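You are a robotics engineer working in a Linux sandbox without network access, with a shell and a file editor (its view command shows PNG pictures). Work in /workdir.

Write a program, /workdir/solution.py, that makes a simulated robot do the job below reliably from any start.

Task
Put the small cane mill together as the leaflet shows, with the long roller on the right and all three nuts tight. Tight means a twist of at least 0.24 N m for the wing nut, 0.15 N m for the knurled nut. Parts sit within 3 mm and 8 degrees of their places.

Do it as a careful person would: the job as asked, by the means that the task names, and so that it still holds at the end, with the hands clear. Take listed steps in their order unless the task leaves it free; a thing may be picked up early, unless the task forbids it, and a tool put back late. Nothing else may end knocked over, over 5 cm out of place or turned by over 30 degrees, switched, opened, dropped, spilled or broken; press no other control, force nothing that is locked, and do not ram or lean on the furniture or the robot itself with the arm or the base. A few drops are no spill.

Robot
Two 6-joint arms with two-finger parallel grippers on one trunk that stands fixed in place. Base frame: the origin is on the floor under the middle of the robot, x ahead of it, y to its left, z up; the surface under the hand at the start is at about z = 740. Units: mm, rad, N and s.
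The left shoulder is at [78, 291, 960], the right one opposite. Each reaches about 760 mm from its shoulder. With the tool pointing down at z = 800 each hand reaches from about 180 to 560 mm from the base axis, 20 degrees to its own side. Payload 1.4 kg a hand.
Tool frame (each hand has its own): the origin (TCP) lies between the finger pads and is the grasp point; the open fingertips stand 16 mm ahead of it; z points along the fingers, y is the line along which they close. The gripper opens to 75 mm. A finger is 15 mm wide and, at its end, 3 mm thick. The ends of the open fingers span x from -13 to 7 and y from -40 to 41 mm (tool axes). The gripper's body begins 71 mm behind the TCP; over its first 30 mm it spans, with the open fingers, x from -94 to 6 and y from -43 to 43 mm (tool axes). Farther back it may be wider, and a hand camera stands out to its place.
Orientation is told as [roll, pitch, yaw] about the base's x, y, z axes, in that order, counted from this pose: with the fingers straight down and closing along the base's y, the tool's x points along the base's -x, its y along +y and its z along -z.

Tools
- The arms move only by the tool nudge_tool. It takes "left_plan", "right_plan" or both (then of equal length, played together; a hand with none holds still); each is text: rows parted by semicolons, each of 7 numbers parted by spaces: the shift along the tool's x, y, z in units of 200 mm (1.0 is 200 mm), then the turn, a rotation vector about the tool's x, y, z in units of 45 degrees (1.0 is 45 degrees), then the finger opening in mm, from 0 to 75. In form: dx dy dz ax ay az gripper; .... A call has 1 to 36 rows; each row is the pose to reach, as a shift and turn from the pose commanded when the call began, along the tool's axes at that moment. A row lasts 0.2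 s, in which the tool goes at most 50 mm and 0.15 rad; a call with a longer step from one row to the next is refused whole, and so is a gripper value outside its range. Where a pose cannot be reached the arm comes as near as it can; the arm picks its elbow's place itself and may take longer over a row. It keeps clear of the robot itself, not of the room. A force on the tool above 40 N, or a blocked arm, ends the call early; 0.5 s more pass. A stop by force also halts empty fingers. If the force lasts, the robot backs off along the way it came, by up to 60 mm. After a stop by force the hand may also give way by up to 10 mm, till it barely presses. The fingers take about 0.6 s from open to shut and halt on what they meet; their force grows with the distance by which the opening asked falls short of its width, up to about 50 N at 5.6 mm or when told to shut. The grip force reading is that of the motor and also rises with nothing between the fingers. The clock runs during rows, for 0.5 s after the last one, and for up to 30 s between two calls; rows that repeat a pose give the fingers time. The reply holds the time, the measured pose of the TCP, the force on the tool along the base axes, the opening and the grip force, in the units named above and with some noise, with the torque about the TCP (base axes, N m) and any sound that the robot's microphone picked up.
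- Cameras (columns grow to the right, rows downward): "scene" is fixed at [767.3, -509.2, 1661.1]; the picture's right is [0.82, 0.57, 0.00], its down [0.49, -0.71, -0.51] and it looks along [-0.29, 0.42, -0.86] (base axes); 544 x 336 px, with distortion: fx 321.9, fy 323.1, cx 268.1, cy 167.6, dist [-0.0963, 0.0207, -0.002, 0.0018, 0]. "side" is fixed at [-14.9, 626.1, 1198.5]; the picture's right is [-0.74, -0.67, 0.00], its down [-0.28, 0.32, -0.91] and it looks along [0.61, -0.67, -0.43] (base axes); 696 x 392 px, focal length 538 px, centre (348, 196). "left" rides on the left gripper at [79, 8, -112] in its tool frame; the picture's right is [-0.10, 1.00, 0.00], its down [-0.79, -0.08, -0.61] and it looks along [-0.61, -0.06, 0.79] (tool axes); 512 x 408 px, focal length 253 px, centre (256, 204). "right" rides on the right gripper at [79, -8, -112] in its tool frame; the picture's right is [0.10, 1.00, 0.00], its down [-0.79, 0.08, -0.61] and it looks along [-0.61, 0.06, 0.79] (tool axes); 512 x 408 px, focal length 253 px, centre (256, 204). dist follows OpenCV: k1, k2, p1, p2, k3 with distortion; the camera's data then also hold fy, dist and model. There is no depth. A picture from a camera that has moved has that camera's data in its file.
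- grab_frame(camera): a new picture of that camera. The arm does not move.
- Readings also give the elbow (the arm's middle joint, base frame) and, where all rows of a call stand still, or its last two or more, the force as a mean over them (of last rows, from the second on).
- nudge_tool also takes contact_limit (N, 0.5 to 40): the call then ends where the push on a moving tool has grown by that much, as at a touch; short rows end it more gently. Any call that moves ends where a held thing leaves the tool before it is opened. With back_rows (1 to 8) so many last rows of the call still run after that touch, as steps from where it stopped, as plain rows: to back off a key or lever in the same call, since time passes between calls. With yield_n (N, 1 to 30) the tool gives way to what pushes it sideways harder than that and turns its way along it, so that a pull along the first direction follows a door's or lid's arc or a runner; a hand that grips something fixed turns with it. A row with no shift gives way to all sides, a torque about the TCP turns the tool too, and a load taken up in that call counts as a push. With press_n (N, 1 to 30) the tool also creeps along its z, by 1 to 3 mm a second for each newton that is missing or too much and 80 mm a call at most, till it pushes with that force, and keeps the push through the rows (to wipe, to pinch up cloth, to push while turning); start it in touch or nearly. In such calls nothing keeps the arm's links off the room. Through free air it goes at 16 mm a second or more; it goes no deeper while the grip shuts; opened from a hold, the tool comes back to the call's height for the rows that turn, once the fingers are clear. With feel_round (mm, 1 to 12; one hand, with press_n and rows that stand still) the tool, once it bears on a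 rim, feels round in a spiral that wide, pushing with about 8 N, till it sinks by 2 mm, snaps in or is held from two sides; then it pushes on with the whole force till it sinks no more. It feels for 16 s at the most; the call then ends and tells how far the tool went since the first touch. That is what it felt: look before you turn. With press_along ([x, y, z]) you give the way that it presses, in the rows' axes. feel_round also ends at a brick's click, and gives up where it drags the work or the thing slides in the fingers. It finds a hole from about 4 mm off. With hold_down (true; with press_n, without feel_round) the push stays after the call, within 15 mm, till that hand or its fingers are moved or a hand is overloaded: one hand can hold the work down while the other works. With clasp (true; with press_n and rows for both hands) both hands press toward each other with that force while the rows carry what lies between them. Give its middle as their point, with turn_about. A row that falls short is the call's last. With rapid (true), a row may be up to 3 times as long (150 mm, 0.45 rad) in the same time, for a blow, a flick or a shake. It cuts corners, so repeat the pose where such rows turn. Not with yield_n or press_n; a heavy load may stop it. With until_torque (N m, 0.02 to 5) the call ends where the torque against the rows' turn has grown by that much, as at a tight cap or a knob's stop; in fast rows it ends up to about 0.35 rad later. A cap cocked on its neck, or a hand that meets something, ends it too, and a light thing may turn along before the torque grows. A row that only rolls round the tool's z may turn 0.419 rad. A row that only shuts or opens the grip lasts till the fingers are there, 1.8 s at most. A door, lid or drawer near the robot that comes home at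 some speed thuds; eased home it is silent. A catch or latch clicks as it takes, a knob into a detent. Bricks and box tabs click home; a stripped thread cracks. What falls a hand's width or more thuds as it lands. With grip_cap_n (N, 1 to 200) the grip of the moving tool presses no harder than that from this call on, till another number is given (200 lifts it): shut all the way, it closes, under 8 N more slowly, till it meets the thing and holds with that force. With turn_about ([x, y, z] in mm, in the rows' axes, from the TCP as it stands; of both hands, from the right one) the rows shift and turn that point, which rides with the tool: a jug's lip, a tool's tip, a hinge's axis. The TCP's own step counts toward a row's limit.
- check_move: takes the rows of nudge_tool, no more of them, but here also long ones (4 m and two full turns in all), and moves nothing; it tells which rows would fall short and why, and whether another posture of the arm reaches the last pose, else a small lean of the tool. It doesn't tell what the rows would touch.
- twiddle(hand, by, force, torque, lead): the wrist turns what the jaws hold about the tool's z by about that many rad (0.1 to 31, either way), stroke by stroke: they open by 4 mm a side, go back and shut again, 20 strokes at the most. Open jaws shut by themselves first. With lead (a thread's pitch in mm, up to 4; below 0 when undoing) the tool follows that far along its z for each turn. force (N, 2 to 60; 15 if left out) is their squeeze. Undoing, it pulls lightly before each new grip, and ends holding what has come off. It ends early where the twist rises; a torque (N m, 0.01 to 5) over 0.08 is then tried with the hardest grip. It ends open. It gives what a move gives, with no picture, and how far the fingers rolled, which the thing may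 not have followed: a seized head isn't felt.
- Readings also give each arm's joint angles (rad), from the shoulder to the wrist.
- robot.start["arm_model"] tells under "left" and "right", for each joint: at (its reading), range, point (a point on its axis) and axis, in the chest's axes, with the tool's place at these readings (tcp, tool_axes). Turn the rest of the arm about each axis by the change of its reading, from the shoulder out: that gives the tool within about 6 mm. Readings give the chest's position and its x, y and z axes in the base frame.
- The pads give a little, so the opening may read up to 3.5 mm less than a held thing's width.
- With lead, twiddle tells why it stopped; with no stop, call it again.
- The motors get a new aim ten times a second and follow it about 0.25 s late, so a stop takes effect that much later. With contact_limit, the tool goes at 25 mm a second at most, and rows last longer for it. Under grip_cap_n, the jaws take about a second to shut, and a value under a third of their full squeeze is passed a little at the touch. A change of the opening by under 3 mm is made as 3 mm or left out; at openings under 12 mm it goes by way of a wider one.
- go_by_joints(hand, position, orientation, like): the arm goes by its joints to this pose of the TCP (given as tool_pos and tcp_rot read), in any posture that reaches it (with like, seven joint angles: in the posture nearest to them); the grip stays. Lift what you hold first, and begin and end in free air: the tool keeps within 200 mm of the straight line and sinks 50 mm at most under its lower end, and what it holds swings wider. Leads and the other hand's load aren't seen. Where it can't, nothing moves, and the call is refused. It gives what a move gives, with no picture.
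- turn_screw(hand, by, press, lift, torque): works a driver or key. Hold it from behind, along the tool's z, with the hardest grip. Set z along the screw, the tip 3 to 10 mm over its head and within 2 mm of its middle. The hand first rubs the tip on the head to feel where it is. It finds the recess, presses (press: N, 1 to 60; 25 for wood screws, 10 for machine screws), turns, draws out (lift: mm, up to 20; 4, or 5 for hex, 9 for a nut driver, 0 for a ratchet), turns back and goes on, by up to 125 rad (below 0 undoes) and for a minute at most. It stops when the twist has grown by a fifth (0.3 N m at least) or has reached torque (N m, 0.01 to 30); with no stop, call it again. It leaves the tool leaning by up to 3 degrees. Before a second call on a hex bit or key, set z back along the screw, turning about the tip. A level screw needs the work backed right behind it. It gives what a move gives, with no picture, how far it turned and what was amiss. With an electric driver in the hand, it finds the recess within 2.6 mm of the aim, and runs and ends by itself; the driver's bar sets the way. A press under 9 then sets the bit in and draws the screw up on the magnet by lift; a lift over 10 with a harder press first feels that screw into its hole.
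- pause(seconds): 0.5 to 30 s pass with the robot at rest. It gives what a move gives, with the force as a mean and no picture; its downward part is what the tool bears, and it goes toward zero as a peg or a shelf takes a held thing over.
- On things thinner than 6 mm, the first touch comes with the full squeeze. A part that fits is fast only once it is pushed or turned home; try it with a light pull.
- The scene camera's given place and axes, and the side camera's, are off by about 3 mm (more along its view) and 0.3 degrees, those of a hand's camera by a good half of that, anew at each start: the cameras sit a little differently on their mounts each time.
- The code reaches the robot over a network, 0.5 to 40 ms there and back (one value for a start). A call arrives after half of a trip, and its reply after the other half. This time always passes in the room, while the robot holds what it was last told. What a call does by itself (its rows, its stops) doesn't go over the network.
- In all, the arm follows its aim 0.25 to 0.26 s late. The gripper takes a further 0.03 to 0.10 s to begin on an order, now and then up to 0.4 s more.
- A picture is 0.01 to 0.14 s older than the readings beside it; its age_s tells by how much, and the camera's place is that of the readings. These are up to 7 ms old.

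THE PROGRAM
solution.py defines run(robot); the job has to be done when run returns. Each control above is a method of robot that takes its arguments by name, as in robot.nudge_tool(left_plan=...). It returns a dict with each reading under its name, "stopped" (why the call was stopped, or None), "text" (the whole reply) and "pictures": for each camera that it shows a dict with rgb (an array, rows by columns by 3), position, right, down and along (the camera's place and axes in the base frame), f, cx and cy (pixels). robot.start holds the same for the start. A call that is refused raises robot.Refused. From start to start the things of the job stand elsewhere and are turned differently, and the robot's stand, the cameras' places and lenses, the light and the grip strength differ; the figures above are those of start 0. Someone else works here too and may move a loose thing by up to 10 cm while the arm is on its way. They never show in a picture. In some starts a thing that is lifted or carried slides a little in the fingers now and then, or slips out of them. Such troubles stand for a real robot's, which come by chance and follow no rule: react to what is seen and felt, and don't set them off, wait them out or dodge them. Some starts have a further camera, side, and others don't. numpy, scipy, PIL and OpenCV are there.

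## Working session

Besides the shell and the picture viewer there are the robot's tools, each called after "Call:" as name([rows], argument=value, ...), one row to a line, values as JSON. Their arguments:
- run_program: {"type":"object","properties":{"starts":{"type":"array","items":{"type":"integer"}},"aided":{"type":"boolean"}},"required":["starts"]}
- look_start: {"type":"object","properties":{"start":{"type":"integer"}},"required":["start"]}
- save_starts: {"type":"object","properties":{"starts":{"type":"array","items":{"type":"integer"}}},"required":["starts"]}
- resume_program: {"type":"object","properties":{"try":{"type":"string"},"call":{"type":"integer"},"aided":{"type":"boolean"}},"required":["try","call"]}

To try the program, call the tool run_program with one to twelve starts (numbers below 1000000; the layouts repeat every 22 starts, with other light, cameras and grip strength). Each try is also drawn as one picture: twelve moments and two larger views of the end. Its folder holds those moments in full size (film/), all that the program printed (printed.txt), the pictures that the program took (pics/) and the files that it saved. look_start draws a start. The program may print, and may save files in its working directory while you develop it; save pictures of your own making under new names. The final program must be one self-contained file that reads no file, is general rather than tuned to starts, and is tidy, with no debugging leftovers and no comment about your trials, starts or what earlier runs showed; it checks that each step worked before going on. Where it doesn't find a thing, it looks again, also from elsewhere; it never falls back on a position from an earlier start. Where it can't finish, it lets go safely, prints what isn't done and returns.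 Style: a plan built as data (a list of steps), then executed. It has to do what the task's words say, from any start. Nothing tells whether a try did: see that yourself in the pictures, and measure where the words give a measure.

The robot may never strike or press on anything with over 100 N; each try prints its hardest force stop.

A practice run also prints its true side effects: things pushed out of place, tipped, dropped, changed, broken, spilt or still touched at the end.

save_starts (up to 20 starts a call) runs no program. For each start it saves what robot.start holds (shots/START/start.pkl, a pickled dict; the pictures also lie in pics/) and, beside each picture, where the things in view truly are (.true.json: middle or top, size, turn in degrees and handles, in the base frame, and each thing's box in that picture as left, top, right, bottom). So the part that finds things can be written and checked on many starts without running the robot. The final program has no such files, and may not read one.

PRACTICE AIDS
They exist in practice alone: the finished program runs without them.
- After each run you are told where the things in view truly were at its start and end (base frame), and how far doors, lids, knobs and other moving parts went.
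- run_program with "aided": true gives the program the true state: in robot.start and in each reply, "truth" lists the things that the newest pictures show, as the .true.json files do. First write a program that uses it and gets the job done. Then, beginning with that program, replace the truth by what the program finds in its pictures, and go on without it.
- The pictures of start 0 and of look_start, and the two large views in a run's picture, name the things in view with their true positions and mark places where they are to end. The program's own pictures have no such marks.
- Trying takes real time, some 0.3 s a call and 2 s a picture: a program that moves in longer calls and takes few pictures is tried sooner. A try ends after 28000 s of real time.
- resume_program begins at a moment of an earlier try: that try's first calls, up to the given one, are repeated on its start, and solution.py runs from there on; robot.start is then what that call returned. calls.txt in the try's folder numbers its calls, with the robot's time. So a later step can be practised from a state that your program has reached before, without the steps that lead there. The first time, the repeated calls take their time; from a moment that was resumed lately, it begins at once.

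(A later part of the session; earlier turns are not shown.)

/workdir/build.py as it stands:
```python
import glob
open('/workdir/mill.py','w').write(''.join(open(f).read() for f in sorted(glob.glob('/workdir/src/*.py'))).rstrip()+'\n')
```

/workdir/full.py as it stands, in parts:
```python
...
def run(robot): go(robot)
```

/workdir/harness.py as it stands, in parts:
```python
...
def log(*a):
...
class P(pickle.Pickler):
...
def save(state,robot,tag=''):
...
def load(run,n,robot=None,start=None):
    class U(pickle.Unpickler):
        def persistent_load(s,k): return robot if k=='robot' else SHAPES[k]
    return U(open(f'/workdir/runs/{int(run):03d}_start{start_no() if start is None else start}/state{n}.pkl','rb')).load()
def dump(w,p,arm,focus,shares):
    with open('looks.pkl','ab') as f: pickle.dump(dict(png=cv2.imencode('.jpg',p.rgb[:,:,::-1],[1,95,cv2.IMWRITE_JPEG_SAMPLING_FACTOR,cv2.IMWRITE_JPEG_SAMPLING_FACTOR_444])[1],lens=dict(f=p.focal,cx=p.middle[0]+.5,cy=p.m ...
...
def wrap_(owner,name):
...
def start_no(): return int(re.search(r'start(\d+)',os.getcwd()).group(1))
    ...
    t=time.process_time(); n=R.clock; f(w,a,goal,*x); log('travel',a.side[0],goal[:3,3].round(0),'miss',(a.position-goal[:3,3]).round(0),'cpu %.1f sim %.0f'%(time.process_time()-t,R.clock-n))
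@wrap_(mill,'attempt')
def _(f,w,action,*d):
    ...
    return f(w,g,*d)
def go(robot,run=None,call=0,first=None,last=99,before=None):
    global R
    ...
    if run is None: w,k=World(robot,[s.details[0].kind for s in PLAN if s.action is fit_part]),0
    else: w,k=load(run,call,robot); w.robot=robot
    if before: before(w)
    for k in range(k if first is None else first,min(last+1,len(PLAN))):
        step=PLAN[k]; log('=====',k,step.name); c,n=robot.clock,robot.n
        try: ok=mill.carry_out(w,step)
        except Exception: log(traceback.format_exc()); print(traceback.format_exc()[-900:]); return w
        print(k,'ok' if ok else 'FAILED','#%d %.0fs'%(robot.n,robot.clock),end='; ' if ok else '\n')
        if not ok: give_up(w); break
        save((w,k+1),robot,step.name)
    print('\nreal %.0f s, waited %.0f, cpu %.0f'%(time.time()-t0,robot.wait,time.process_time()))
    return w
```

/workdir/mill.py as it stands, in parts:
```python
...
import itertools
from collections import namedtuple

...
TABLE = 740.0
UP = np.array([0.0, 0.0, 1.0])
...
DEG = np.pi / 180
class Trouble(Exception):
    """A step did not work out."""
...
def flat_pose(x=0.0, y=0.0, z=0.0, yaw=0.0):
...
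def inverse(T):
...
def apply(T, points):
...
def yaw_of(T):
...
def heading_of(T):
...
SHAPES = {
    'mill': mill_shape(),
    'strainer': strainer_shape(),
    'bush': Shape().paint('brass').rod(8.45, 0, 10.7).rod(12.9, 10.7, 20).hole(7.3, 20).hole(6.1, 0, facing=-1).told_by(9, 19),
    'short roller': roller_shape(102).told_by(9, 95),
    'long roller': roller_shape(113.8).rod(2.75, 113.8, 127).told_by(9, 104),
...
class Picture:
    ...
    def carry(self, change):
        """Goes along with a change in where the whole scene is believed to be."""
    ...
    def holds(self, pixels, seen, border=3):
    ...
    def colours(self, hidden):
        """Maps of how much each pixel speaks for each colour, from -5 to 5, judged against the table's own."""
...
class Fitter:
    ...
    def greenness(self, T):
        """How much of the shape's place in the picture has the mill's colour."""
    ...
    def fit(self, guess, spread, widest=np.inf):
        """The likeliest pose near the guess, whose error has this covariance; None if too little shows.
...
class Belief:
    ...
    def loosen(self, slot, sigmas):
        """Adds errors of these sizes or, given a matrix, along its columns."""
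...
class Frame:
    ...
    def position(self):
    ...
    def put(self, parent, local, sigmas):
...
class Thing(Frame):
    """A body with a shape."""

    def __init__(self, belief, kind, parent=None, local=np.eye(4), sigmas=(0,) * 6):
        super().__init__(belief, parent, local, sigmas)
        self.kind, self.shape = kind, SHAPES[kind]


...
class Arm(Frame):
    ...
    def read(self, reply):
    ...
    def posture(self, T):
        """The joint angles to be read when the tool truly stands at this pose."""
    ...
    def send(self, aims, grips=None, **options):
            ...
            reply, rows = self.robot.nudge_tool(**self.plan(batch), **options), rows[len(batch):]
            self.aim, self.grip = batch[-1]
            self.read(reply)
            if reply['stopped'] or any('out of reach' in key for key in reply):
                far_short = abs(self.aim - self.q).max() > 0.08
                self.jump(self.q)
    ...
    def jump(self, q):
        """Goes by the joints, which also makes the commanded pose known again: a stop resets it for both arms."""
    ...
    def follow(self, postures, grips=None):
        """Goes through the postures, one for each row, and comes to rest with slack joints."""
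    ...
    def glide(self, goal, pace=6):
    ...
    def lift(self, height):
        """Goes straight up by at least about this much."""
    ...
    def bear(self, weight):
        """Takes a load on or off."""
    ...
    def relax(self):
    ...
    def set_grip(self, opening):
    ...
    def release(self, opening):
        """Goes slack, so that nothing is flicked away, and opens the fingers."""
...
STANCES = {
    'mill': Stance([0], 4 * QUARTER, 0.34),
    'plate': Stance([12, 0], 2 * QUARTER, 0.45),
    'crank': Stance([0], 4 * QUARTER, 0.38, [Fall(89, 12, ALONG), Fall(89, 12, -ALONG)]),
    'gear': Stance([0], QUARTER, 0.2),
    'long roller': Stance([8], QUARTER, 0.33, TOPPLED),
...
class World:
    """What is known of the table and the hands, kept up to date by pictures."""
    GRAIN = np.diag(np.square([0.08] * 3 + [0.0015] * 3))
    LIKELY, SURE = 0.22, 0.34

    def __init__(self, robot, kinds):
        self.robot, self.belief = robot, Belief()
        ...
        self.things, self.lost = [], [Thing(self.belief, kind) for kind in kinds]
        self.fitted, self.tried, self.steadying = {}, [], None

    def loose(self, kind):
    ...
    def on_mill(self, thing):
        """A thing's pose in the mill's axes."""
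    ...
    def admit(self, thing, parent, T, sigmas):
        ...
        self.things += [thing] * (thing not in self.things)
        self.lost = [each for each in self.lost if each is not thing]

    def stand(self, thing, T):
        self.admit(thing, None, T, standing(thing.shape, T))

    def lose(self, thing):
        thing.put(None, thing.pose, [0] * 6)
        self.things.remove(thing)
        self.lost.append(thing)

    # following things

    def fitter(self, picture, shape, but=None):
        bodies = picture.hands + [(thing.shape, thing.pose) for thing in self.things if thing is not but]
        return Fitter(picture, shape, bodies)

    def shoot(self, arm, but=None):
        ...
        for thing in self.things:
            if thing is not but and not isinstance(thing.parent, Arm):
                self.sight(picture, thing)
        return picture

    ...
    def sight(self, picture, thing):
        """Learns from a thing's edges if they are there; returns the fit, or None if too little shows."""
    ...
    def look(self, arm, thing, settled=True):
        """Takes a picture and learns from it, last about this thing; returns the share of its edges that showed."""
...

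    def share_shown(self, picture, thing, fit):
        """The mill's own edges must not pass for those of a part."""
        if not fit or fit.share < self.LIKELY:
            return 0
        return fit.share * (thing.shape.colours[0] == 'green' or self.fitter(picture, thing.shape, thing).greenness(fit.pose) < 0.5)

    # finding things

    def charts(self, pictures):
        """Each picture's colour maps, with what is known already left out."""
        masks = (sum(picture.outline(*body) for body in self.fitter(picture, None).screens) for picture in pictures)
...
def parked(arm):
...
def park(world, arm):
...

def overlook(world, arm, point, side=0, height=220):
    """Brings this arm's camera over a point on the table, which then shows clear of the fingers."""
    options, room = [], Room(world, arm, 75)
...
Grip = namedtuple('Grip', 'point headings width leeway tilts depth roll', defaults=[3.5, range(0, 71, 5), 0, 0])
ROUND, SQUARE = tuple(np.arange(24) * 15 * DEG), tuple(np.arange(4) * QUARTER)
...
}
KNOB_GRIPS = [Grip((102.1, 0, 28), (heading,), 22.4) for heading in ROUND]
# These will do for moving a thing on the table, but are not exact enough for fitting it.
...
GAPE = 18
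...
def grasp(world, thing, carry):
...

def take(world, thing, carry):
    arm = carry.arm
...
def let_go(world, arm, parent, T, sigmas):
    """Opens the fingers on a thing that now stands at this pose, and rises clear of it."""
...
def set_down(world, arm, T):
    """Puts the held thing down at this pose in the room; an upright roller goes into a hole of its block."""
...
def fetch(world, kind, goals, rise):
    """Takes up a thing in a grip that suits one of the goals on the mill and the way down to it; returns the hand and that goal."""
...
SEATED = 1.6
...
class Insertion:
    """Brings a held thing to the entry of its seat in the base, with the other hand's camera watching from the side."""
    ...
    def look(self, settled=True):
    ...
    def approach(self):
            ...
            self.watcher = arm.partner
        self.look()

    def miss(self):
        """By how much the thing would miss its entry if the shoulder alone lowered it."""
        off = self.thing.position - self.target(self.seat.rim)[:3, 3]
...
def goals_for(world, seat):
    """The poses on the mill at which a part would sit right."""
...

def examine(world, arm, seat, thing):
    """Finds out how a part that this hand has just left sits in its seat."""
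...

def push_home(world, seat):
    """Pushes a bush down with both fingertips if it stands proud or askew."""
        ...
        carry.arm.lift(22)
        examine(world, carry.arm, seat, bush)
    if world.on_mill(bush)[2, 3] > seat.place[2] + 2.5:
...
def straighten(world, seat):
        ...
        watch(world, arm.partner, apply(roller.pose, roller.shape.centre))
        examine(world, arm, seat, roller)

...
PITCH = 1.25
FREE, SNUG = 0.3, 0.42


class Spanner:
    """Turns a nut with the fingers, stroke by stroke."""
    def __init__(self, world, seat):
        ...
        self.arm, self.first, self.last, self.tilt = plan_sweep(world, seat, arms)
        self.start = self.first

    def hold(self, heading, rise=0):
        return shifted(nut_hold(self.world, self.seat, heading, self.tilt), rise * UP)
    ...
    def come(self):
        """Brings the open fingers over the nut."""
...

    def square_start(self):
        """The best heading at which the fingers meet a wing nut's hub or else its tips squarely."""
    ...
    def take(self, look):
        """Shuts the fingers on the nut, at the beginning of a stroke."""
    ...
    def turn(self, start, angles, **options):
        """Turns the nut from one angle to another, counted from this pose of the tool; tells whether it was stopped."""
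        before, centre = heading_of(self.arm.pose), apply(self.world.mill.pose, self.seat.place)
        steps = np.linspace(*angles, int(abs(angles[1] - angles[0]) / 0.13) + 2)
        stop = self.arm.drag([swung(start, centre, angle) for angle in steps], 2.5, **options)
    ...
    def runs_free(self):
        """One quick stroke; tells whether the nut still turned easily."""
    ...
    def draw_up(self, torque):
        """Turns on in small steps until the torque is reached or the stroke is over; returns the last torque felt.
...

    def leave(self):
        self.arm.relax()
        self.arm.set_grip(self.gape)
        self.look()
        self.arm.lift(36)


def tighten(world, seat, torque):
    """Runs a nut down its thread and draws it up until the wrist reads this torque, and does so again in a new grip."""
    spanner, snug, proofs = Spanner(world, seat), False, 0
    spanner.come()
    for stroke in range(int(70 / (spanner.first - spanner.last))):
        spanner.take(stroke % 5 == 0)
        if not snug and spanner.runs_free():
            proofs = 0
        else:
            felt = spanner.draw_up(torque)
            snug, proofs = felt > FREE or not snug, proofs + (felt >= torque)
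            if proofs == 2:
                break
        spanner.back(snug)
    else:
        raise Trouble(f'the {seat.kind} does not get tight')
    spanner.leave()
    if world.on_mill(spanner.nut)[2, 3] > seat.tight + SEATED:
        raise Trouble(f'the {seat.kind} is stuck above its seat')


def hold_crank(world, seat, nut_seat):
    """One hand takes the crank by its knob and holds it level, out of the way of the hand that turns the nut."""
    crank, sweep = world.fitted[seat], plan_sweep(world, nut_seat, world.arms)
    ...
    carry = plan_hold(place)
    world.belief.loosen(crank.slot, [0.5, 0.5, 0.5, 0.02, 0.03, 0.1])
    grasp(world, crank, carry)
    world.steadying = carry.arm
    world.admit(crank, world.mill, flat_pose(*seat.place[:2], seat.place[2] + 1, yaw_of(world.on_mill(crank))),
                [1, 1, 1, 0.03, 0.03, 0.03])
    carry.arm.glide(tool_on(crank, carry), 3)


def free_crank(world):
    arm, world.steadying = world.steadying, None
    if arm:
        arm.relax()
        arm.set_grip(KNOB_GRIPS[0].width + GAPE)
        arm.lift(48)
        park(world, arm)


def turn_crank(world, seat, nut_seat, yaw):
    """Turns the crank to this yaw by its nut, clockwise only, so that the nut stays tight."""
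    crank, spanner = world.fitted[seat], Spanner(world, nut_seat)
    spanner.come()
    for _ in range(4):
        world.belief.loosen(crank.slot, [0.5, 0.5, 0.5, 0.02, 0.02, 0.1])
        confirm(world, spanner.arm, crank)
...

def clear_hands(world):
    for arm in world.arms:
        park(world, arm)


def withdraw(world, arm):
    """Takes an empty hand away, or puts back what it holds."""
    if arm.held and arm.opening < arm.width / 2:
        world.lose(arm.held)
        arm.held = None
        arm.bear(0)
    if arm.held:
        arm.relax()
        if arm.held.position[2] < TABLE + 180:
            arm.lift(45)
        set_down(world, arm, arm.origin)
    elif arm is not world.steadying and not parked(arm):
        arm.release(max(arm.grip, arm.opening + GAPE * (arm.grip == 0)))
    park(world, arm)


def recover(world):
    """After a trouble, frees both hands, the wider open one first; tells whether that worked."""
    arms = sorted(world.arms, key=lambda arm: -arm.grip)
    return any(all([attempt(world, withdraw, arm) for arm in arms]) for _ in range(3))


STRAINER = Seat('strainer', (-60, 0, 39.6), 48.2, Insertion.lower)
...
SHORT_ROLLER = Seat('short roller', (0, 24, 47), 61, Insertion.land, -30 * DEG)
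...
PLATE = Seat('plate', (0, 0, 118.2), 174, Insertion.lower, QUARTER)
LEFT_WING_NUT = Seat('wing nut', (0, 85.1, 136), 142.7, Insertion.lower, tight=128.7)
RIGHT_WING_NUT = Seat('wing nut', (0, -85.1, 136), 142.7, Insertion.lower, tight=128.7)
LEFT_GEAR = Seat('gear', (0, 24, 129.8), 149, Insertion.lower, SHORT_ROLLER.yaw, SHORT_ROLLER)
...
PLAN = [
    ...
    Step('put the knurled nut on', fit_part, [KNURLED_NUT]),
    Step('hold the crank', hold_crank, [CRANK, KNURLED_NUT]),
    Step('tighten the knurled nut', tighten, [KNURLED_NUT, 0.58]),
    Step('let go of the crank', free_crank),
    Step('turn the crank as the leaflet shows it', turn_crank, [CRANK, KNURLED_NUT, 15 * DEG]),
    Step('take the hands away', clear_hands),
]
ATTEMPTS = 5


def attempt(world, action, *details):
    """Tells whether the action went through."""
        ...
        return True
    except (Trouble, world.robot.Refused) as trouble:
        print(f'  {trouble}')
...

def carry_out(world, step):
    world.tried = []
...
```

```bash
cd /workdir; cp -r src old/src062; python3 - <<'E'
from sub import *
# both arms are read from every reply
sub('50',"""            self.aim, self.grip = batch[-1]
            self.read(reply)
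""","""            self.aim, self.grip = batch[-1]
            self.read(reply)
            self.partner.read(reply)
""")
# misses
sub('00',"from collections import namedtuple","from collections import Counter, namedtuple")
sub('60',"""        self.fitted, self.tried, self.steadying = {}, [], None
""","""        self.fitted, self.misses, self.tried, self.steadying = {}, Counter(), [], None
""")
sub('60',"""        self.lost = [each for each in self.lost if each is not thing]
""","""        self.lost = [each for each in self.lost if each is not thing]
        self.misses[thing] = 0
""")
sub('60',"""        self.lost.append(thing)
""","""        self.lost.append(thing)
        self.fitted = {seat: each for seat, each in self.fitted.items() if each is not thing}
""")
sub('60',"""            if thing is not but and not isinstance(thing.parent, Arm):
                self.sight(picture, thing)
""","""            if thing is not but and not isinstance(thing.parent, Arm):
                self.share_shown(picture, thing, self.sight(picture, thing))
""")
span('60',"    def share_shown","    # finding things",'''    def share_shown(self, picture, thing, fit):
        """Also counts how often in a row a thing in plain view did not show; the mill's own edges must not pass for it."""
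        shows = fit and fit.share > self.LIKELY
        if shows and thing.shape.colours[0] != 'green':
            shows = self.fitter(picture, thing.shape, thing).greenness(fit.pose) < 0.5
        if fit and fit.count > 50:
            self.misses[thing] = 0 if shows else self.misses[thing] + 1
        return fit.share if shows else 0

''')
span('85',"def examine","def push_home",'''def put_in_seat(world, seat, thing, lean):
    T = flat_pose(*seat.place, yaw_of(world.on_mill(thing)))
    world.admit(thing, world.mill, T, [0.6, 0.6, 40 * lean, lean, max(lean, 0.1 * (seat.kind == 'crank')), 0.04])
    world.fitted[seat] = thing


def examine(world, arm, seat, thing):
    """Finds out how a part that this hand has just left sits in its seat."""
    for lean in (0.035, 0.12):
        put_in_seat(world, seat, thing, lean)
        if world.look(arm, thing) > STANCES[seat.kind].share:
            return parked(arm.partner) or world.look(arm.partner, thing)
        arm.lift(15)
    put_in_seat(world, seat, thing, 0.06)
    raise Trouble(f'the {seat.kind} does not show in its seat')


def revisit(world, thing):
    """Looks at a fitted part from either side; it is lost if it clearly is not there."""
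    world.misses[thing], misses = 0, 0
    for arm in world.arms:
        park(world, arm.partner)
        if overlook(world, arm, apply(thing.pose, thing.shape.heart), 0, 110):
            if any(world.look(arm, thing, settled) > 0.8 * STANCES[thing.kind].share for settled in (True, False)):
                return
            misses += world.misses[thing] > 0
            world.misses[thing] = 0
    if misses:
        print(f'  the {thing.kind} is not in its seat')
        world.lose(thing)


def covered(world, seat):
    entry = apply(world.mill.pose, [(*seat.place[:2], seat.rim + 5)])
    return any(thing.shape.hides(*(apply(inverse(thing.pose), each) for each in (entry, entry[0] + 500 * UP)))
               for other, thing in world.fitted.items() if other != seat)


def review(world, thorough):
    """Revisits the parts that the last pictures missed or, to be thorough, all that lie open; the last one first."""
    for seat, thing in list(world.fitted.items())[::-1]:
        if world.misses[thing] > 2 or thorough and not covered(world, seat):
            revisit(world, thing)


def fit_part(world, seat):
    if seat not in world.fitted:
        if covered(world, seat):
            raise Trouble(f'the way to the seat of the {seat.kind} is blocked')
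        arm, goal = fetch(world, seat.kind, goals_for(world, seat), max(40, seat.rim + 10 - seat.place[2]))
        thing = arm.held
        Insertion(world, arm, seat, goal, world.mill).run()
        for other in world.fitted.values():
            world.belief.loosen(other.slot, [0.2, 0.2, 0.1, 0.004, 0.004, 0.03 * (other.kind != 'plate')])
        let_go(world, arm, world.mill, goal, [0.5] * 3 + [0.02] * 3)
        examine(world, arm, seat, thing)
    highest = seat.rim if seat.way is Insertion.press else seat.place[2] + 4.5
    if not (seat.tight or seat.place[2]) - 4.5 < world.on_mill(world.fitted[seat])[2, 3] < highest:
        raise Trouble(f'the {seat.kind} does not sit at its height')


''')
E
grep -n "def hides" -A22 src/20_shapes.py; grep -n "def let_go" -A12 src/80*; grep -h "look . \(crank\|knurled nut\|gear\|plate\|strainer\) OK" runs/062*/log.txt | awk '{print}' | grep -B0 "\[" >/dev/null; for f in runs/05[13]*/log.txt runs/062*/log.txt; do grep -B2 "=====" $f | grep "look" | sed 's/  */ /g;s/\[ /[/;s/ \]/]/' | awk -F'[][]' '{split($1,a," "); split($2,b," "); print a[5] a[6], b[3]}'; done | sed 's/OK//;s/uns//' | sort | awk '{k=$1; if(!(k in lo)||$2<lo[k])lo[k]=$2; if($2>hi[k])hi[k]=$2} END{for(k in lo)print k,lo[k],hi[k]}'
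```

```text
144:    def hides(self, points, eye, grow=-0.25):
145-        """Which of the points this body, grown by so much, hides from the eye."""
146-        hidden = np.zeros(len(points), bool)
147-        rays, centre = unit(points - eye), self.centre - eye
148-        near = np.flatnonzero(centre @ centre - (rays @ centre) ** 2 < (self.radius + 2 * abs(grow)) ** 2)
149-        if len(near):
150-            start = (self.planes[:, :3] @ eye + self.planes[:, 3] - grow).astype(np.float32)
151-            rate = (points[near] - eye).astype(np.float32) @ self.planes[:, :3].T
152-            cross = -start / np.where(rate == 0, 1e-9, rate)
153-            enter = np.maximum.reduceat(np.where(rate < 0, cross, 0), self.first, axis=1)
154-            leave = np.minimum.reduceat(np.where(rate >= 0, cross, 1), self.first, axis=1)
155-            hidden[near] = (enter < leave).any(1)
156-        return hidden
157-
158-    def edges(self, eye):
159-        """Points and tangents of the creases and outlines that face the eye."""
160-        points, tangents, face_a, face_b = self.creases.transpose(1, 0, 2)
161-        sight = unit(eye - points)
162-        facing = np.maximum((sight * face_a).sum(1), (sight * face_b).sum(1)) > 0.04
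163-        found = [(points[facing], tangents[facing])]
164-        x, y, z, radius, slope = self.flanks.T
165-        grazing = (radius - slope * (eye[2] - z)) / np.hypot(eye[0] - x, eye[1] - y)
166-        shows = abs(grazing) < 0.95
109:def let_go(world, arm, parent, T, sigmas):
110-    """Opens the fingers on a thing that now stands at this pose, and rises clear of it."""
111-    thing = arm.held
112-    point = apply(inverse(thing.local), NIB)
113-    arm.bear(0)
114-    arm.release(arm.width + GAPE)
115-    arm.held = None
116-    world.admit(thing, parent, T, sigmas)
117-    arm.lift(clearance(thing, point) + 4)
118-
119-
120-def set_down(world, arm, T):
121-    """Puts the held thing down at this pose in the room; an upright roller goes into a hole of its block."""
shortroller 39.3 47.3
strainer 39.2 40.5
knurlednut 168.3 169.4
wingnut 135.8 137.6
plate 117.9 119.7
gear 129.8 131.4
bush 40.1 41.2
longroller 46.8 47.6
crank 149.9 151.
```

```bash
cd /workdir; python3 - <<'E'
from sub import *
sub('40',"""        self.kind, self.shape = kind, SHAPES[kind]
""","""        self.kind, self.shape, self.seat, self.misses = kind, SHAPES[kind], None, 0
""")
sub('40','''    """A body with a shape."""''','''    """A body with a shape, the seat that it is meant for, and how many pictures in a row have missed it."""''')
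sub('60',"""        self.fitted, self.misses, self.tried, self.steadying = {}, Counter(), [], None
""","""        self.tried, self.steadying = [], None

    @property
    def fitted(self):
        return {thing.seat: thing for thing in self.things if thing.parent is self.mill}
""")
sub('60',"""        self.misses[thing] = 0
""","""        thing.misses = 0
""")
span('60',"    def lose(self","    # following things",'''    def lose(self, thing):
        """What falls at the mill may knock other parts off it."""
        if thing.parent and np.linalg.norm(self.on_mill(thing)[:2, 3]) < 150:
            for part in self.fitted.values():
                part.misses = self.MISSING
        thing.put(None, thing.pose, [0] * 6)
        self.things.remove(thing)
        self.lost.append(thing)

''')
sub('60',"    LIKELY, SURE = 0.22, 0.34\n","    LIKELY, SURE = 0.22, 0.34\n    MISSING = 3\n")
span('60',"    def share_shown","    # finding things",'''    def share_shown(self, picture, thing, fit):
        """Also counts the misses of a thing in plain view; the mill's own edges must not pass for those of a part."""
        if fit and fit.share > self.LIKELY:
            if thing.shape.colours[0] == 'green' or self.fitter(picture, thing.shape, thing).greenness(fit.pose) < 0.5:
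                thing.misses = 0
                return fit.share
        thing.misses += bool(fit and fit.count > 50)
        return 0

''')
span('85',"def put_in_seat","def push_home",'''def put_in_seat(world, thing, lean):
    T = flat_pose(*thing.seat.place, yaw_of(world.on_mill(thing)))
    world.admit(thing, world.mill, T, [0.6, 0.6, 40 * lean, lean, max(lean, 0.1 * (thing.kind == 'crank')), 0.04])


def suppose_seated(world, thing):
    """Leaves it to the next review to tell whether the part is in its seat."""
    put_in_seat(world, thing, 0.06)
    thing.misses = world.MISSING


def examine(world, arm, thing):
    """Finds out how a part that this hand has just left sits in its seat."""
    for lean in (0.035, 0.12):
        put_in_seat(world, thing, lean)
        if world.look(arm, thing) > STANCES[thing.kind].share:
            return parked(arm.partner) or world.look(arm.partner, thing)
        arm.lift(15)
    suppose_seated(world, thing)
    raise Trouble(f'the {thing.kind} does not show in its seat')


def revisit(world, thing):
    """Looks at a fitted part from either side; it is lost if it is in plain view and does not show."""
    thing.misses, missed = 0, False
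    for arm in world.arms:
        park(world, arm.partner)
        if overlook(world, arm, apply(thing.pose, thing.shape.heart), 0, 110):
            for settled in (True, False):
                share = world.look(arm, thing, settled)
                if share > 0.8 * STANCES[thing.kind].share:
                    return
                missed = missed or share or thing.misses
    if missed:
        print(f'  the {thing.kind} is not in its seat')
        world.lose(thing)


def covered(world, seat):
    """Tells whether another part lies over this seat."""
    way = apply(world.mill.pose, [(*seat.place[:2], seat.rim + rise) for rise in (5, 500)])
    ends = ((thing.shape, apply(inverse(thing.pose), way)) for thing in world.fitted.values() if thing.seat is not seat)
    return any(shape.hides(points[:1], points[1]) for shape, points in ends)


def review(world, everything=False):
    """Revisits the parts that the last pictures have missed, from the top down; mostly just those that lie open."""
    def doubtful():
        return [thing for seat, thing in world.fitted.items()
                if thing.misses >= world.MISSING and thing not in visited and (everything or not covered(world, seat))]

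    visited = []
    while doubtful():
        visited.append(max(doubtful(), key=lambda thing: thing.seat.place[2]))
        revisit(world, visited[-1])
    if visited:
        clear_hands(world)


def fit_part(world, seat):
    if seat not in world.fitted:
        if covered(world, seat):
            raise Trouble(f'another part lies over the seat of the {seat.kind}')
        arm, goal = fetch(world, seat.kind, goals_for(world, seat), max(40, seat.rim + 10 - seat.place[2]))
        thing = arm.held
        thing.seat = seat
        Insertion(world, arm, seat, goal, world.mill).run()
        for other in world.fitted.values():
            world.belief.loosen(other.slot, [0.2, 0.2, 0.1, 0.004, 0.004, 0.03 * (other.kind != 'plate')])
        let_go(world, arm, world.mill, goal, [0.5] * 3 + [0.02] * 3)
        examine(world, arm, thing)
    highest = seat.rim if seat.way is Insertion.press else seat.place[2] + 4.5
    if not (seat.tight or seat.place[2]) - 4.5 < world.on_mill(world.fitted[seat])[2, 3] < highest:
        suppose_seated(world, world.fitted[seat])
        raise Trouble(f'the {seat.kind} does not sit at its height')


''')
sub('85',"examine(world, carry.arm, seat, bush)","examine(world, carry.arm, bush)")
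sub('85',"examine(world, arm, seat, roller)","examine(world, arm, roller)")
sub('70',"""def overlook(world""","""def clear_hands(world):
    for arm in world.arms:
        park(world, arm)


def overlook(world""")
sub('70','''over a point on the table, which then''','''over a point, which then''')
span('95',"def clear_hands","def recover",'''def withdraw(world, arm):
    """Takes an empty hand away, or puts back what it holds."""
    if arm.held and arm.opening < arm.width / 2:
        thing, arm.held = arm.held, None
        arm.bear(0)
        if thing.seat and np.linalg.norm(world.on_mill(thing)[:2, 3] - thing.seat.place[:2]) < 4:
            suppose_seated(world, thing)
        else:
            world.lose(thing)
    if arm.held:
        arm.relax()
        if arm.held.position[2] < TABLE + 180:
            arm.lift(45)
        set_down(world, arm, arm.origin)
    elif arm is world.steadying:
        free_crank(world)
    elif not parked(arm):
        arm.release(max(arm.grip, arm.opening + GAPE * (arm.grip == 0)))
    park(world, arm)


''')
sub('95',"""Insertion.lower, tight=128.7)""","""Insertion.lower, 5 * DEG, tight=128.7)""")
sub('95',"""(0, -85.1, 136), 142.7, Insertion.lower, tight=128.7)""","""(0, -85.1, 136), 142.7, Insertion.lower, 40 * DEG, tight=128.7)""")
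sub('95',"""    Step('hold the crank', hold_crank, [CRANK, KNURLED_NUT]),
    Step('tighten the knurled nut', tighten, [KNURLED_NUT, 0.58]),
    Step('let go of the crank', free_crank),
""","""    Step('hold the crank and tighten the knurled nut', clamp_crank, [CRANK, KNURLED_NUT, 0.58]),
""")
sub('95',"""    Step('take the hands away', clear_hands),""","""    Step('see that every part is still in its seat', review, [True]),
    Step('take the hands away', clear_hands),""")
span('95',"ATTEMPTS = 5","def attempt","ATTEMPTS = 6\n\n\n")
span('95',"def carry_out",None,'''def carry_out(world, number):
    """Tries a step once; returns the number of the step that is due then, which is an earlier one if its part has come off."""
    step = PLAN[number]
    if attempt(world, step.action, *step.details):
        world.tried, number = [], number + 1
    elif not recover(world):
        raise Trouble('the hands do not come free')
    if not attempt(world, review):
        recover(world)
    undone = (k for k, step in enumerate(PLAN[:number]) if step.action is fit_part and step.details[0] not in world.fitted)
    return next(undone, number)


def run(robot):
    world = World(robot, [step.details[0].kind for step in PLAN if step.action is fit_part])
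    number, tries = 0, Counter()
    try:
        while number < len(PLAN):
            tries[number] += 1
            if tries[number] > ATTEMPTS:
                raise Trouble('this step keeps failing')
            print(PLAN[number].name)
            number = carry_out(world, number)
        print('The mill is put together.')
    except Trouble as trouble:
        recover(world)
        print(f'Giving up, as {trouble}. Not done: ' + '; '.join(step.name for step in PLAN[number:]))
''')
# nuts
sub('75',"KNOB_GRIPS = [Grip((102.1, 0, 28), (heading,), 22.4) for heading in ROUND]","KNOB_GRIPS = [Grip((102.1, 0, 31), (heading,), 22.4, depth=6) for heading in ROUND]")
sub('90',"""        self.start = self.first

""","""        self.start, self.firm = self.first, True

""")
sub('90',"""        self.look()
        self.arm.glide(self.hold(self.first, 18))
""","""        self.look()
        self.choose_start(True)
        self.arm.glide(self.hold(self.start, 18))
""")
span('90',"    def square_start","    def take",'''    def choose_start(self, square):
        """Where asked to, the fingers meet a wing nut squarely: at its hub or, less firmly, at the tips of its wings."""
        self.start, self.firm = self.first, True
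        if square and self.nut.kind == 'wing nut':
            hub = self.first + 8 * DEG - (self.first + 14 * DEG - yaw_of(self.nut.pose)) % np.pi
            self.firm = hub > self.last + 25 * DEG
            self.start = min(self.first, hub if self.firm else hub + 102 * DEG)

    def back(self, snug=False):
        """Opens the fingers and turns them back round the nut; they would glance off a snug nut's wings if askew."""
        arm, heading = self.arm, heading_of(self.arm.pose)
        arm.release(self.gape)
        if snug:
            self.look()
        self.choose_start(snug)
        headings = np.linspace(heading, self.start, int(abs(self.start - heading) / 0.13) + 2)
        arm.follow([arm.posture(self.hold(each, 8)) for each in headings])

''')
sub('90',"""        before, centre = heading_of(self.arm.pose), apply(self.world.mill.pose, self.seat.place)
""","""        if self.world.steadying and self.world.steadying.opening < KNOB_GRIPS[0].width - 5:
            raise Trouble('the crank has slipped out of the fingers')
        before, centre = heading_of(self.arm.pose), apply(self.world.mill.pose, self.seat.place)
""")
sub('90',"""    def leave(self):
        self.arm.relax()
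        self.arm.set_grip(self.gape)
        self.look()
        self.arm.lift(36)
""","""    def leave(self):
        self.look()
        self.arm.lift(30)
""")
span('90',"def tighten","def hold_crank",'''def tighten(world, seat, torque):
    """Runs a nut down its thread and draws it up until the wrist reads this torque, and again in a new grip if that is firm."""
    spanner, proofs = Spanner(world, seat), 0
    spanner.come()
    snug = world.on_mill(spanner.nut)[2, 3] < seat.tight + SEATED
    for stroke in range(int(70 / (spanner.first - spanner.last))):
        spanner.take(stroke % 5 == 0)
        if not snug and spanner.runs_free():
            proofs = 0
        else:
            felt = spanner.draw_up(torque)
            snug, proofs = felt > FREE or not snug, proofs + (felt >= torque)
        spanner.back(snug)
        if proofs > spanner.firm:
            break
    else:
        raise Trouble(f'the {seat.kind} does not get tight')
    spanner.leave()
    if world.on_mill(spanner.nut)[2, 3] > seat.tight + SEATED:
        raise Trouble(f'the {seat.kind} is stuck above its seat')


''')
sub('90',"""    world.belief.loosen(crank.slot, [0.5, 0.5, 0.5, 0.02, 0.03, 0.1])
    grasp(world, crank, carry)
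    world.steadying = carry.arm
    world.admit(crank, world.mill, flat_pose(*seat.place[:2], seat.place[2] + 1, yaw_of(world.on_mill(crank))),
                [1, 1, 1, 0.03, 0.03, 0.03])
""","""    world.belief.loosen(crank.slot, CRANK_PLAY)
    grasp(world, crank, carry)
    world.steadying = carry.arm
    world.admit(crank, world.mill, flat_pose(*seat.place[:2], seat.place[2] + 1, seat.yaw), [1, 1, 1, 0.03, 0.03, 0.03])
""")
sub('90',"FREE, SNUG = 0.3, 0.42\n","FREE, SNUG = 0.3, 0.42\nCRANK_PLAY = [0.5, 0.5, 0.5, 0.02, 0.06, 0.12]\n")
span('90',"def free_crank","def turn_crank",'''def free_crank(world):
    arm, world.steadying = world.steadying, None
    arm.release(KNOB_GRIPS[0].width + GAPE)
    arm.lift(48)
    park(world, arm)


def clamp_crank(world, seat, nut_seat, torque):
    hold_crank(world, seat, nut_seat)
    tighten(world, nut_seat, torque)
    free_crank(world)


''')
sub('90',"world.belief.loosen(crank.slot, [0.5, 0.5, 0.5, 0.02, 0.02, 0.1])","world.belief.loosen(crank.slot, CRANK_PLAY)")
sub('harness.py',"""    for k in range(k if first is None else first,min(last+1,len(PLAN))):
        step=PLAN[k]; log('=====',k,step.name); c,n=robot.clock,robot.n
        try: ok=mill.carry_out(w,step)
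        except Exception: log(traceback.format_exc()); print(traceback.format_exc()[-900:]); return w
        print(k,'ok' if ok else 'FAILED','#%d %.0fs'%(robot.n,robot.clock),end='; ' if ok else '\\n')
        if not ok: give_up(w); break
        save((w,k+1),robot,step.name)
""","""    k=k if first is None else first; tries=Counter()
    while k<min(last+1,len(PLAN)):
        step=PLAN[k]; log('=====',k,step.name); c,n=robot.clock,robot.n; tries[k]+=1
        if tries[k]>ATTEMPTS: print(k,'FAILED'); recover(w); break
        try: k2=mill.carry_out(w,k)
        except Exception: log(traceback.format_exc()); print(traceback.format_exc()[-900:]); return w
        if k2<=k or k in(10,14,18) or k2==len(PLAN): print(k,'>',k2,'#%d %.0fs'%(robot.n,robot.clock),end='; ')
        k=k2; save((w,k),robot,step.name)
""")
sub('harness.py',"""    return U(open(f'/workdir/runs/{int(run):03d}_start{start_no() if start is None else start}/state{n}.pkl','rb')).load()
""","""    w,k=U(open(f'/workdir/runs/{int(run):03d}_start{start_no() if start is None else start}/state{n}.pkl','rb')).load()
    for t in w.things+w.lost+[w.mill,w.rest,w.block]+[p for a in w.arms for p in a.parts]:
        t.__dict__.setdefault('misses',0); t.__dict__.setdefault('seat',None)
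    for s,t in w.__dict__.pop('fitted',{}).items(): t.seat=s
    seats=[s.details[0] for s in PLAN if s.action is fit_part]
    for t in w.things+w.lost:
        if t.seat: t.seat=next(s for s in seats if s[:2]==t.seat[:2])
    return w,k
""")
sub('harness.py',"@wrap_(mill,'attempt')","""@wrap_(mill,'revisit')
def _(f,w,t):
    log('REVISIT',t.kind,t.misses); f(w,t); log('REVISITED',t.kind,'lost' if t in w.lost else 'kept')
@wrap_(mill,'attempt')""")
E
python3 build.py; cat src/90_nuts.py | sed -n 1,70p; python3 -m pyflakes mill.py 2>&1 | head
```

```text
# -------------------------------------------------------------------------------------- nuts

PITCH = 1.25
FREE, SNUG = 0.3, 0.42
CRANK_PLAY = [0.5, 0.5, 0.5, 0.02, 0.06, 0.12]


class Spanner:
    """Turns a nut with the fingers, stroke by stroke."""

    def __init__(self, world, seat):
        self.world, self.seat, self.nut, self.gape = world, seat, world.fitted[seat], NUT_GAPE[seat.kind]
        arms = [arm for arm in world.arms if arm is not world.steadying]
        self.arm, self.first, self.last, self.tilt = plan_sweep(world, seat, arms)
        self.start, self.firm = self.first, True

    def hold(self, heading, rise=0):
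        return shifted(nut_hold(self.world, self.seat, heading, self.tilt), rise * UP)

    def look(self):
        self.world.belief.loosen(self.nut.slot, [0.1, 0.1, 0.6, 0.003, 0.003, 0])
        confirm(self.world, self.arm, self.nut, False)

    def come(self):
        """Brings the open fingers over the nut."""
        park(self.world, self.arm.partner)
        travel(self.world, self.arm, self.hold(self.first, 42), self.gape)
        self.look()
        self.choose_start(True)
        self.arm.glide(self.hold(self.start, 18))

    def choose_start(self, square):
        """Where asked to, the fingers meet a wing nut squarely: at its hub or, less firmly, at the tips of its wings."""
        self.start, self.firm = self.first, True
        if square and self.nut.kind == 'wing nut':
            hub = self.first + 8 * DEG - (self.first + 14 * DEG - yaw_of(self.nut.pose)) % np.pi
            self.firm = hub > self.last + 25 * DEG
            self.start = min(self.first, hub if self.firm else hub + 102 * DEG)

    def back(self, snug=False):
        """Opens the fingers and turns them back round the nut; they would glance off a snug nut's wings if askew."""
        arm, heading = self.arm, heading_of(self.arm.pose)
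        arm.release(self.gape)
        if snug:
            self.look()
        self.choose_start(snug)
        headings = np.linspace(heading, self.start, int(abs(self.start - heading) / 0.13) + 2)
        arm.follow([arm.posture(self.hold(each, 8)) for each in headings])

    def take(self, look):
        """Shuts the fingers on the nut, at the beginning of a stroke."""
        for tolerance in (3, 3, 3.5, 4, 4, 4.5, 5):
            self.arm.ease(self.hold(self.start))
            if look:
                self.look()
            if np.linalg.norm(self.arm.position - self.hold(self.start)[:3, 3]) < tolerance:
                self.arm.send([self.arm.aim] * 2, 0)
                if self.arm.opening > 10:
                    return
                self.arm.set_grip(self.gape)
                look = True
        raise Trouble(f'the fingers miss the {self.nut.kind}')

    def turn(self, start, angles, **options):
        """Turns the nut from one angle to another, counted from this pose of the tool; tells whether it was stopped."""
        if self.world.steadying and self.world.steadying.opening < KNOB_GRIPS[0].width - 5:
            raise Trouble('the crank has slipped out of the fingers')
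        before, centre = heading_of(self.arm.pose), apply(self.world.mill.pose, self.seat.place)
        steps = np.linspace(*angles, int(abs(angles[1] - angles[0]) / 0.13) + 2)
        stop = self.arm.drag([swung(start, centre, angle) for angle in steps], 2.5, **options)
python3.13: No module named pyflakes
```

```bash
cd /workdir; python3 - <<'E'
from sub import *
span('85',"def covered","def review",'''def covered(world, seat):
    """Tells whether another part lies over this seat."""
    axis = apply(world.mill.pose, [seat.place, seat.place + 500 * UP])
    above = [(thing.shape, apply(inverse(thing.pose), axis)) for other, thing in world.fitted.items() if other.place[2] > seat.place[2]]
    return any(shape.hides(ends[:1], ends[1]) for shape, ends in above)


''')
sub('95',"except (Trouble, world.robot.Refused) as trouble","except (Trouble, world.robot.Refused, np.linalg.LinAlgError) as trouble")
sub('harness.py',"def go(robot,run=None,call=0,first=None,last=99,before=None):","def go(robot,run=None,call=0,first=None,last=99,before=None,state=None):")
sub('harness.py',"w,k=load(run,call,robot)","w,k=load(run,state or call,robot)")
sub('harness.py',"    if before: before(w)\n","    if before: first=before(w) or first\n")
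E
python3 build.py; cat > probe8.py <<'E'
import sys; sys.path.insert(0,'/workdir')
from harness import *
def sync(w):
    for a in w.arms: a.read(w.robot.start); a.grip=a.opening
    for a in w.arms: a.jump(a.q)
def run(robot):
    s=start_no()
    if s==41:
        def before(w):
            sync(w); t=w.loose('short roller')[0]; t.seat=SHORT_ROLLER; suppose_seated(w,t)
            recover(w); review(w)
            return next(k for k,step in enumerate(PLAN) if step.action is fit_part and step.details[0] not in w.fitted)
        go(robot,62,206,last=10,before=before,state=152)
    if s==40: go(robot,62,361,last=14)
    if s==42:
        f=Spanner.runs_free; n=[0]
        def g(sp):
            n[0]+=1
            if n[0]==2: sp.world.steadying.set_grip(40); sp.world.steadying.opening=5; sp.world.steadying.grip=0
            return f(sp)
        Spanner.runs_free=g
        go(robot,62,806)
E
echo "import sys; sys.path.insert(0,'/workdir')
from probe8 import run" > solution.py
python3 - <<'E'
import sys; sys.path.insert(0,'/workdir')
from harness import *
import harness
class RR: n=0; clock=0
harness.R=RR()
for n in (137,212,257,806,956):
    w,k=load(62,n,None,42)
    print(n,[(s.details[0].kind[:5],int(s.details[0] in w.fitted),int(covered(w,s.details[0]))) for s in PLAN if s.action is fit_part])
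E
```

```text
137 [('strai', 1, 0), ('bush', 1, 0), ('bush', 1, 0), ('short', 0, 0), ('long ', 0, 0), ('plate', 0, 0), ('wing ', 0, 0), ('wing ', 0, 0), ('gear', 0, 0), ('gear', 0, 0), ('crank', 0, 0), ('knurl', 0, 0)]
212 [('strai', 1, 0), ('bush', 1, 1), ('bush', 1, 1), ('short', 1, 0), ('long ', 1, 0), ('plate', 0, 0), ('wing ', 0, 0), ('wing ', 0, 0), ('gear', 0, 0), ('gear', 0, 0), ('crank', 0, 0), ('knurl', 0, 0)]
257 [('strai', 1, 0), ('bush', 1, 1), ('bush', 1, 1), ('short', 1, 1), ('long ', 1, 1), ('plate', 1, 0), ('wing ', 0, 0), ('wing ', 0, 0), ('gear', 0, 0), ('gear', 0, 0), ('crank', 0, 0), ('knurl', 0, 0)]
806 [('strai', 1, 0), ('bush', 1, 1), ('bush', 1, 1), ('short', 1, 1), ('long ', 1, 1), ('plate', 1, 1), ('wing ', 1, 0), ('wing ', 1, 0), ('gear', 1, 0), ('gear', 1, 1), ('crank', 1, 1), ('knurl', 1, 0)]
956 [('strai', 1, 0), ('bush', 1, 1), ('bush', 1, 1), ('short', 1, 1), ('long ', 1, 1), ('plate', 1, 1), ('wing ', 1, 0), ('wing ', 1, 0), ('gear', 1, 0), ('gear', 1, 1), ('crank', 1, 1), ('knurl', 1, 0)]
```

Call:
resume_program(try="062_start41", call=206)

```text
start 41: the program ran to its end; ended at 2728 s after 1595 calls; force stops 0; side effects: none; picture: runs/063_start41/film.png
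truly, at the start (base frame, mm): brass bush middle [544.0, 102.0, 750.0], turned -105.0 degrees; short roller middle [643.0, 137.0, 799.0], turned -89.0 degrees; mill gear middle [685.0, -111.0, 749.0], turned -108.0 degrees; brass bush middle [529.0, 191.0, 750.0], turned -62.0 degrees; long roller middle [645.0, 65.0, 811.0], turned -89.0 degrees; mill gear middle [623.0, -281.0, 749.0], turned -93.0 degrees; bridge plate middle [416.0, 158.0, 757.0], turned -65.0 degrees; mill crank middle [550.0, -311.0, 770.0], turned -104.0 degrees; drain strainer middle [524.0, 261.0, 755.0], turned -56.0 degrees; wing nut middle [417.0, -134.0, 750.0], turned -1.0 degrees; wing nut middle [441.0, -183.0, 750.0], turned 20.0 degrees; knurled nut middle [390.0, -303.0, 747.0], turned -97.0 degrees; bridge rest middle [416.0, 158.0, 746.0], turned -65.0 degrees
truly, at the end (base frame, mm): short roller middle [534.0, -26.0, 838.0], turned 58.0 degrees; mill gear middle [595.0, -247.0, 749.0], turned -51.0 degrees; brass bush middle [535.0, -74.0, 791.0], turned -85.0 degrees; long roller middle [535.0, -74.0, 850.0], turned -136.0 degrees; mill gear middle [621.0, -287.0, 749.0], turned -79.0 degrees; bridge plate middle [535.0, -50.0, 863.0], turned -89.0 degrees; mill crank middle [546.0, -318.0, 770.0], turned -102.0 degrees; drain strainer middle [476.0, -51.0, 795.0], turned -94.0 degrees; wing nut middle [417.0, -134.0, 750.0], turned -1.0 degrees; wing nut middle [441.0, -183.0, 750.0], turned 20.0 degrees; knurled nut middle [384.0, -308.0, 747.0], turned -93.0 degrees; drilled block middle [640.0, 102.0, 751.0], turned -90.0 degrees; bridge rest middle [416.0, 158.0, 746.0], turned -65.0 degrees; cane mill leaflet middle [904.0, -156.0, 873.0], turned -90.0 degrees
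  the short roller is not in its seat
  the bush is not in its seat
  no hand can carry the short roller on
6 > 6 #372 614s;   no hand reaches the short roller
6 > 6 #372 614s;   no hand can carry the plate on
10 > 10 #721 1204s;   no hand can carry the plate on
10 > 10 #878 1406s;   no hand can carry the plate on
10 > 10 #1039 1621s;   the plate does not go in
10 > 10 #1313 2042s;   the plate does not go in
10 > 10 #1593 2457s; 10 > 11 #1801 2728s; 
real 2515 s, waited 2109, cpu 399
```

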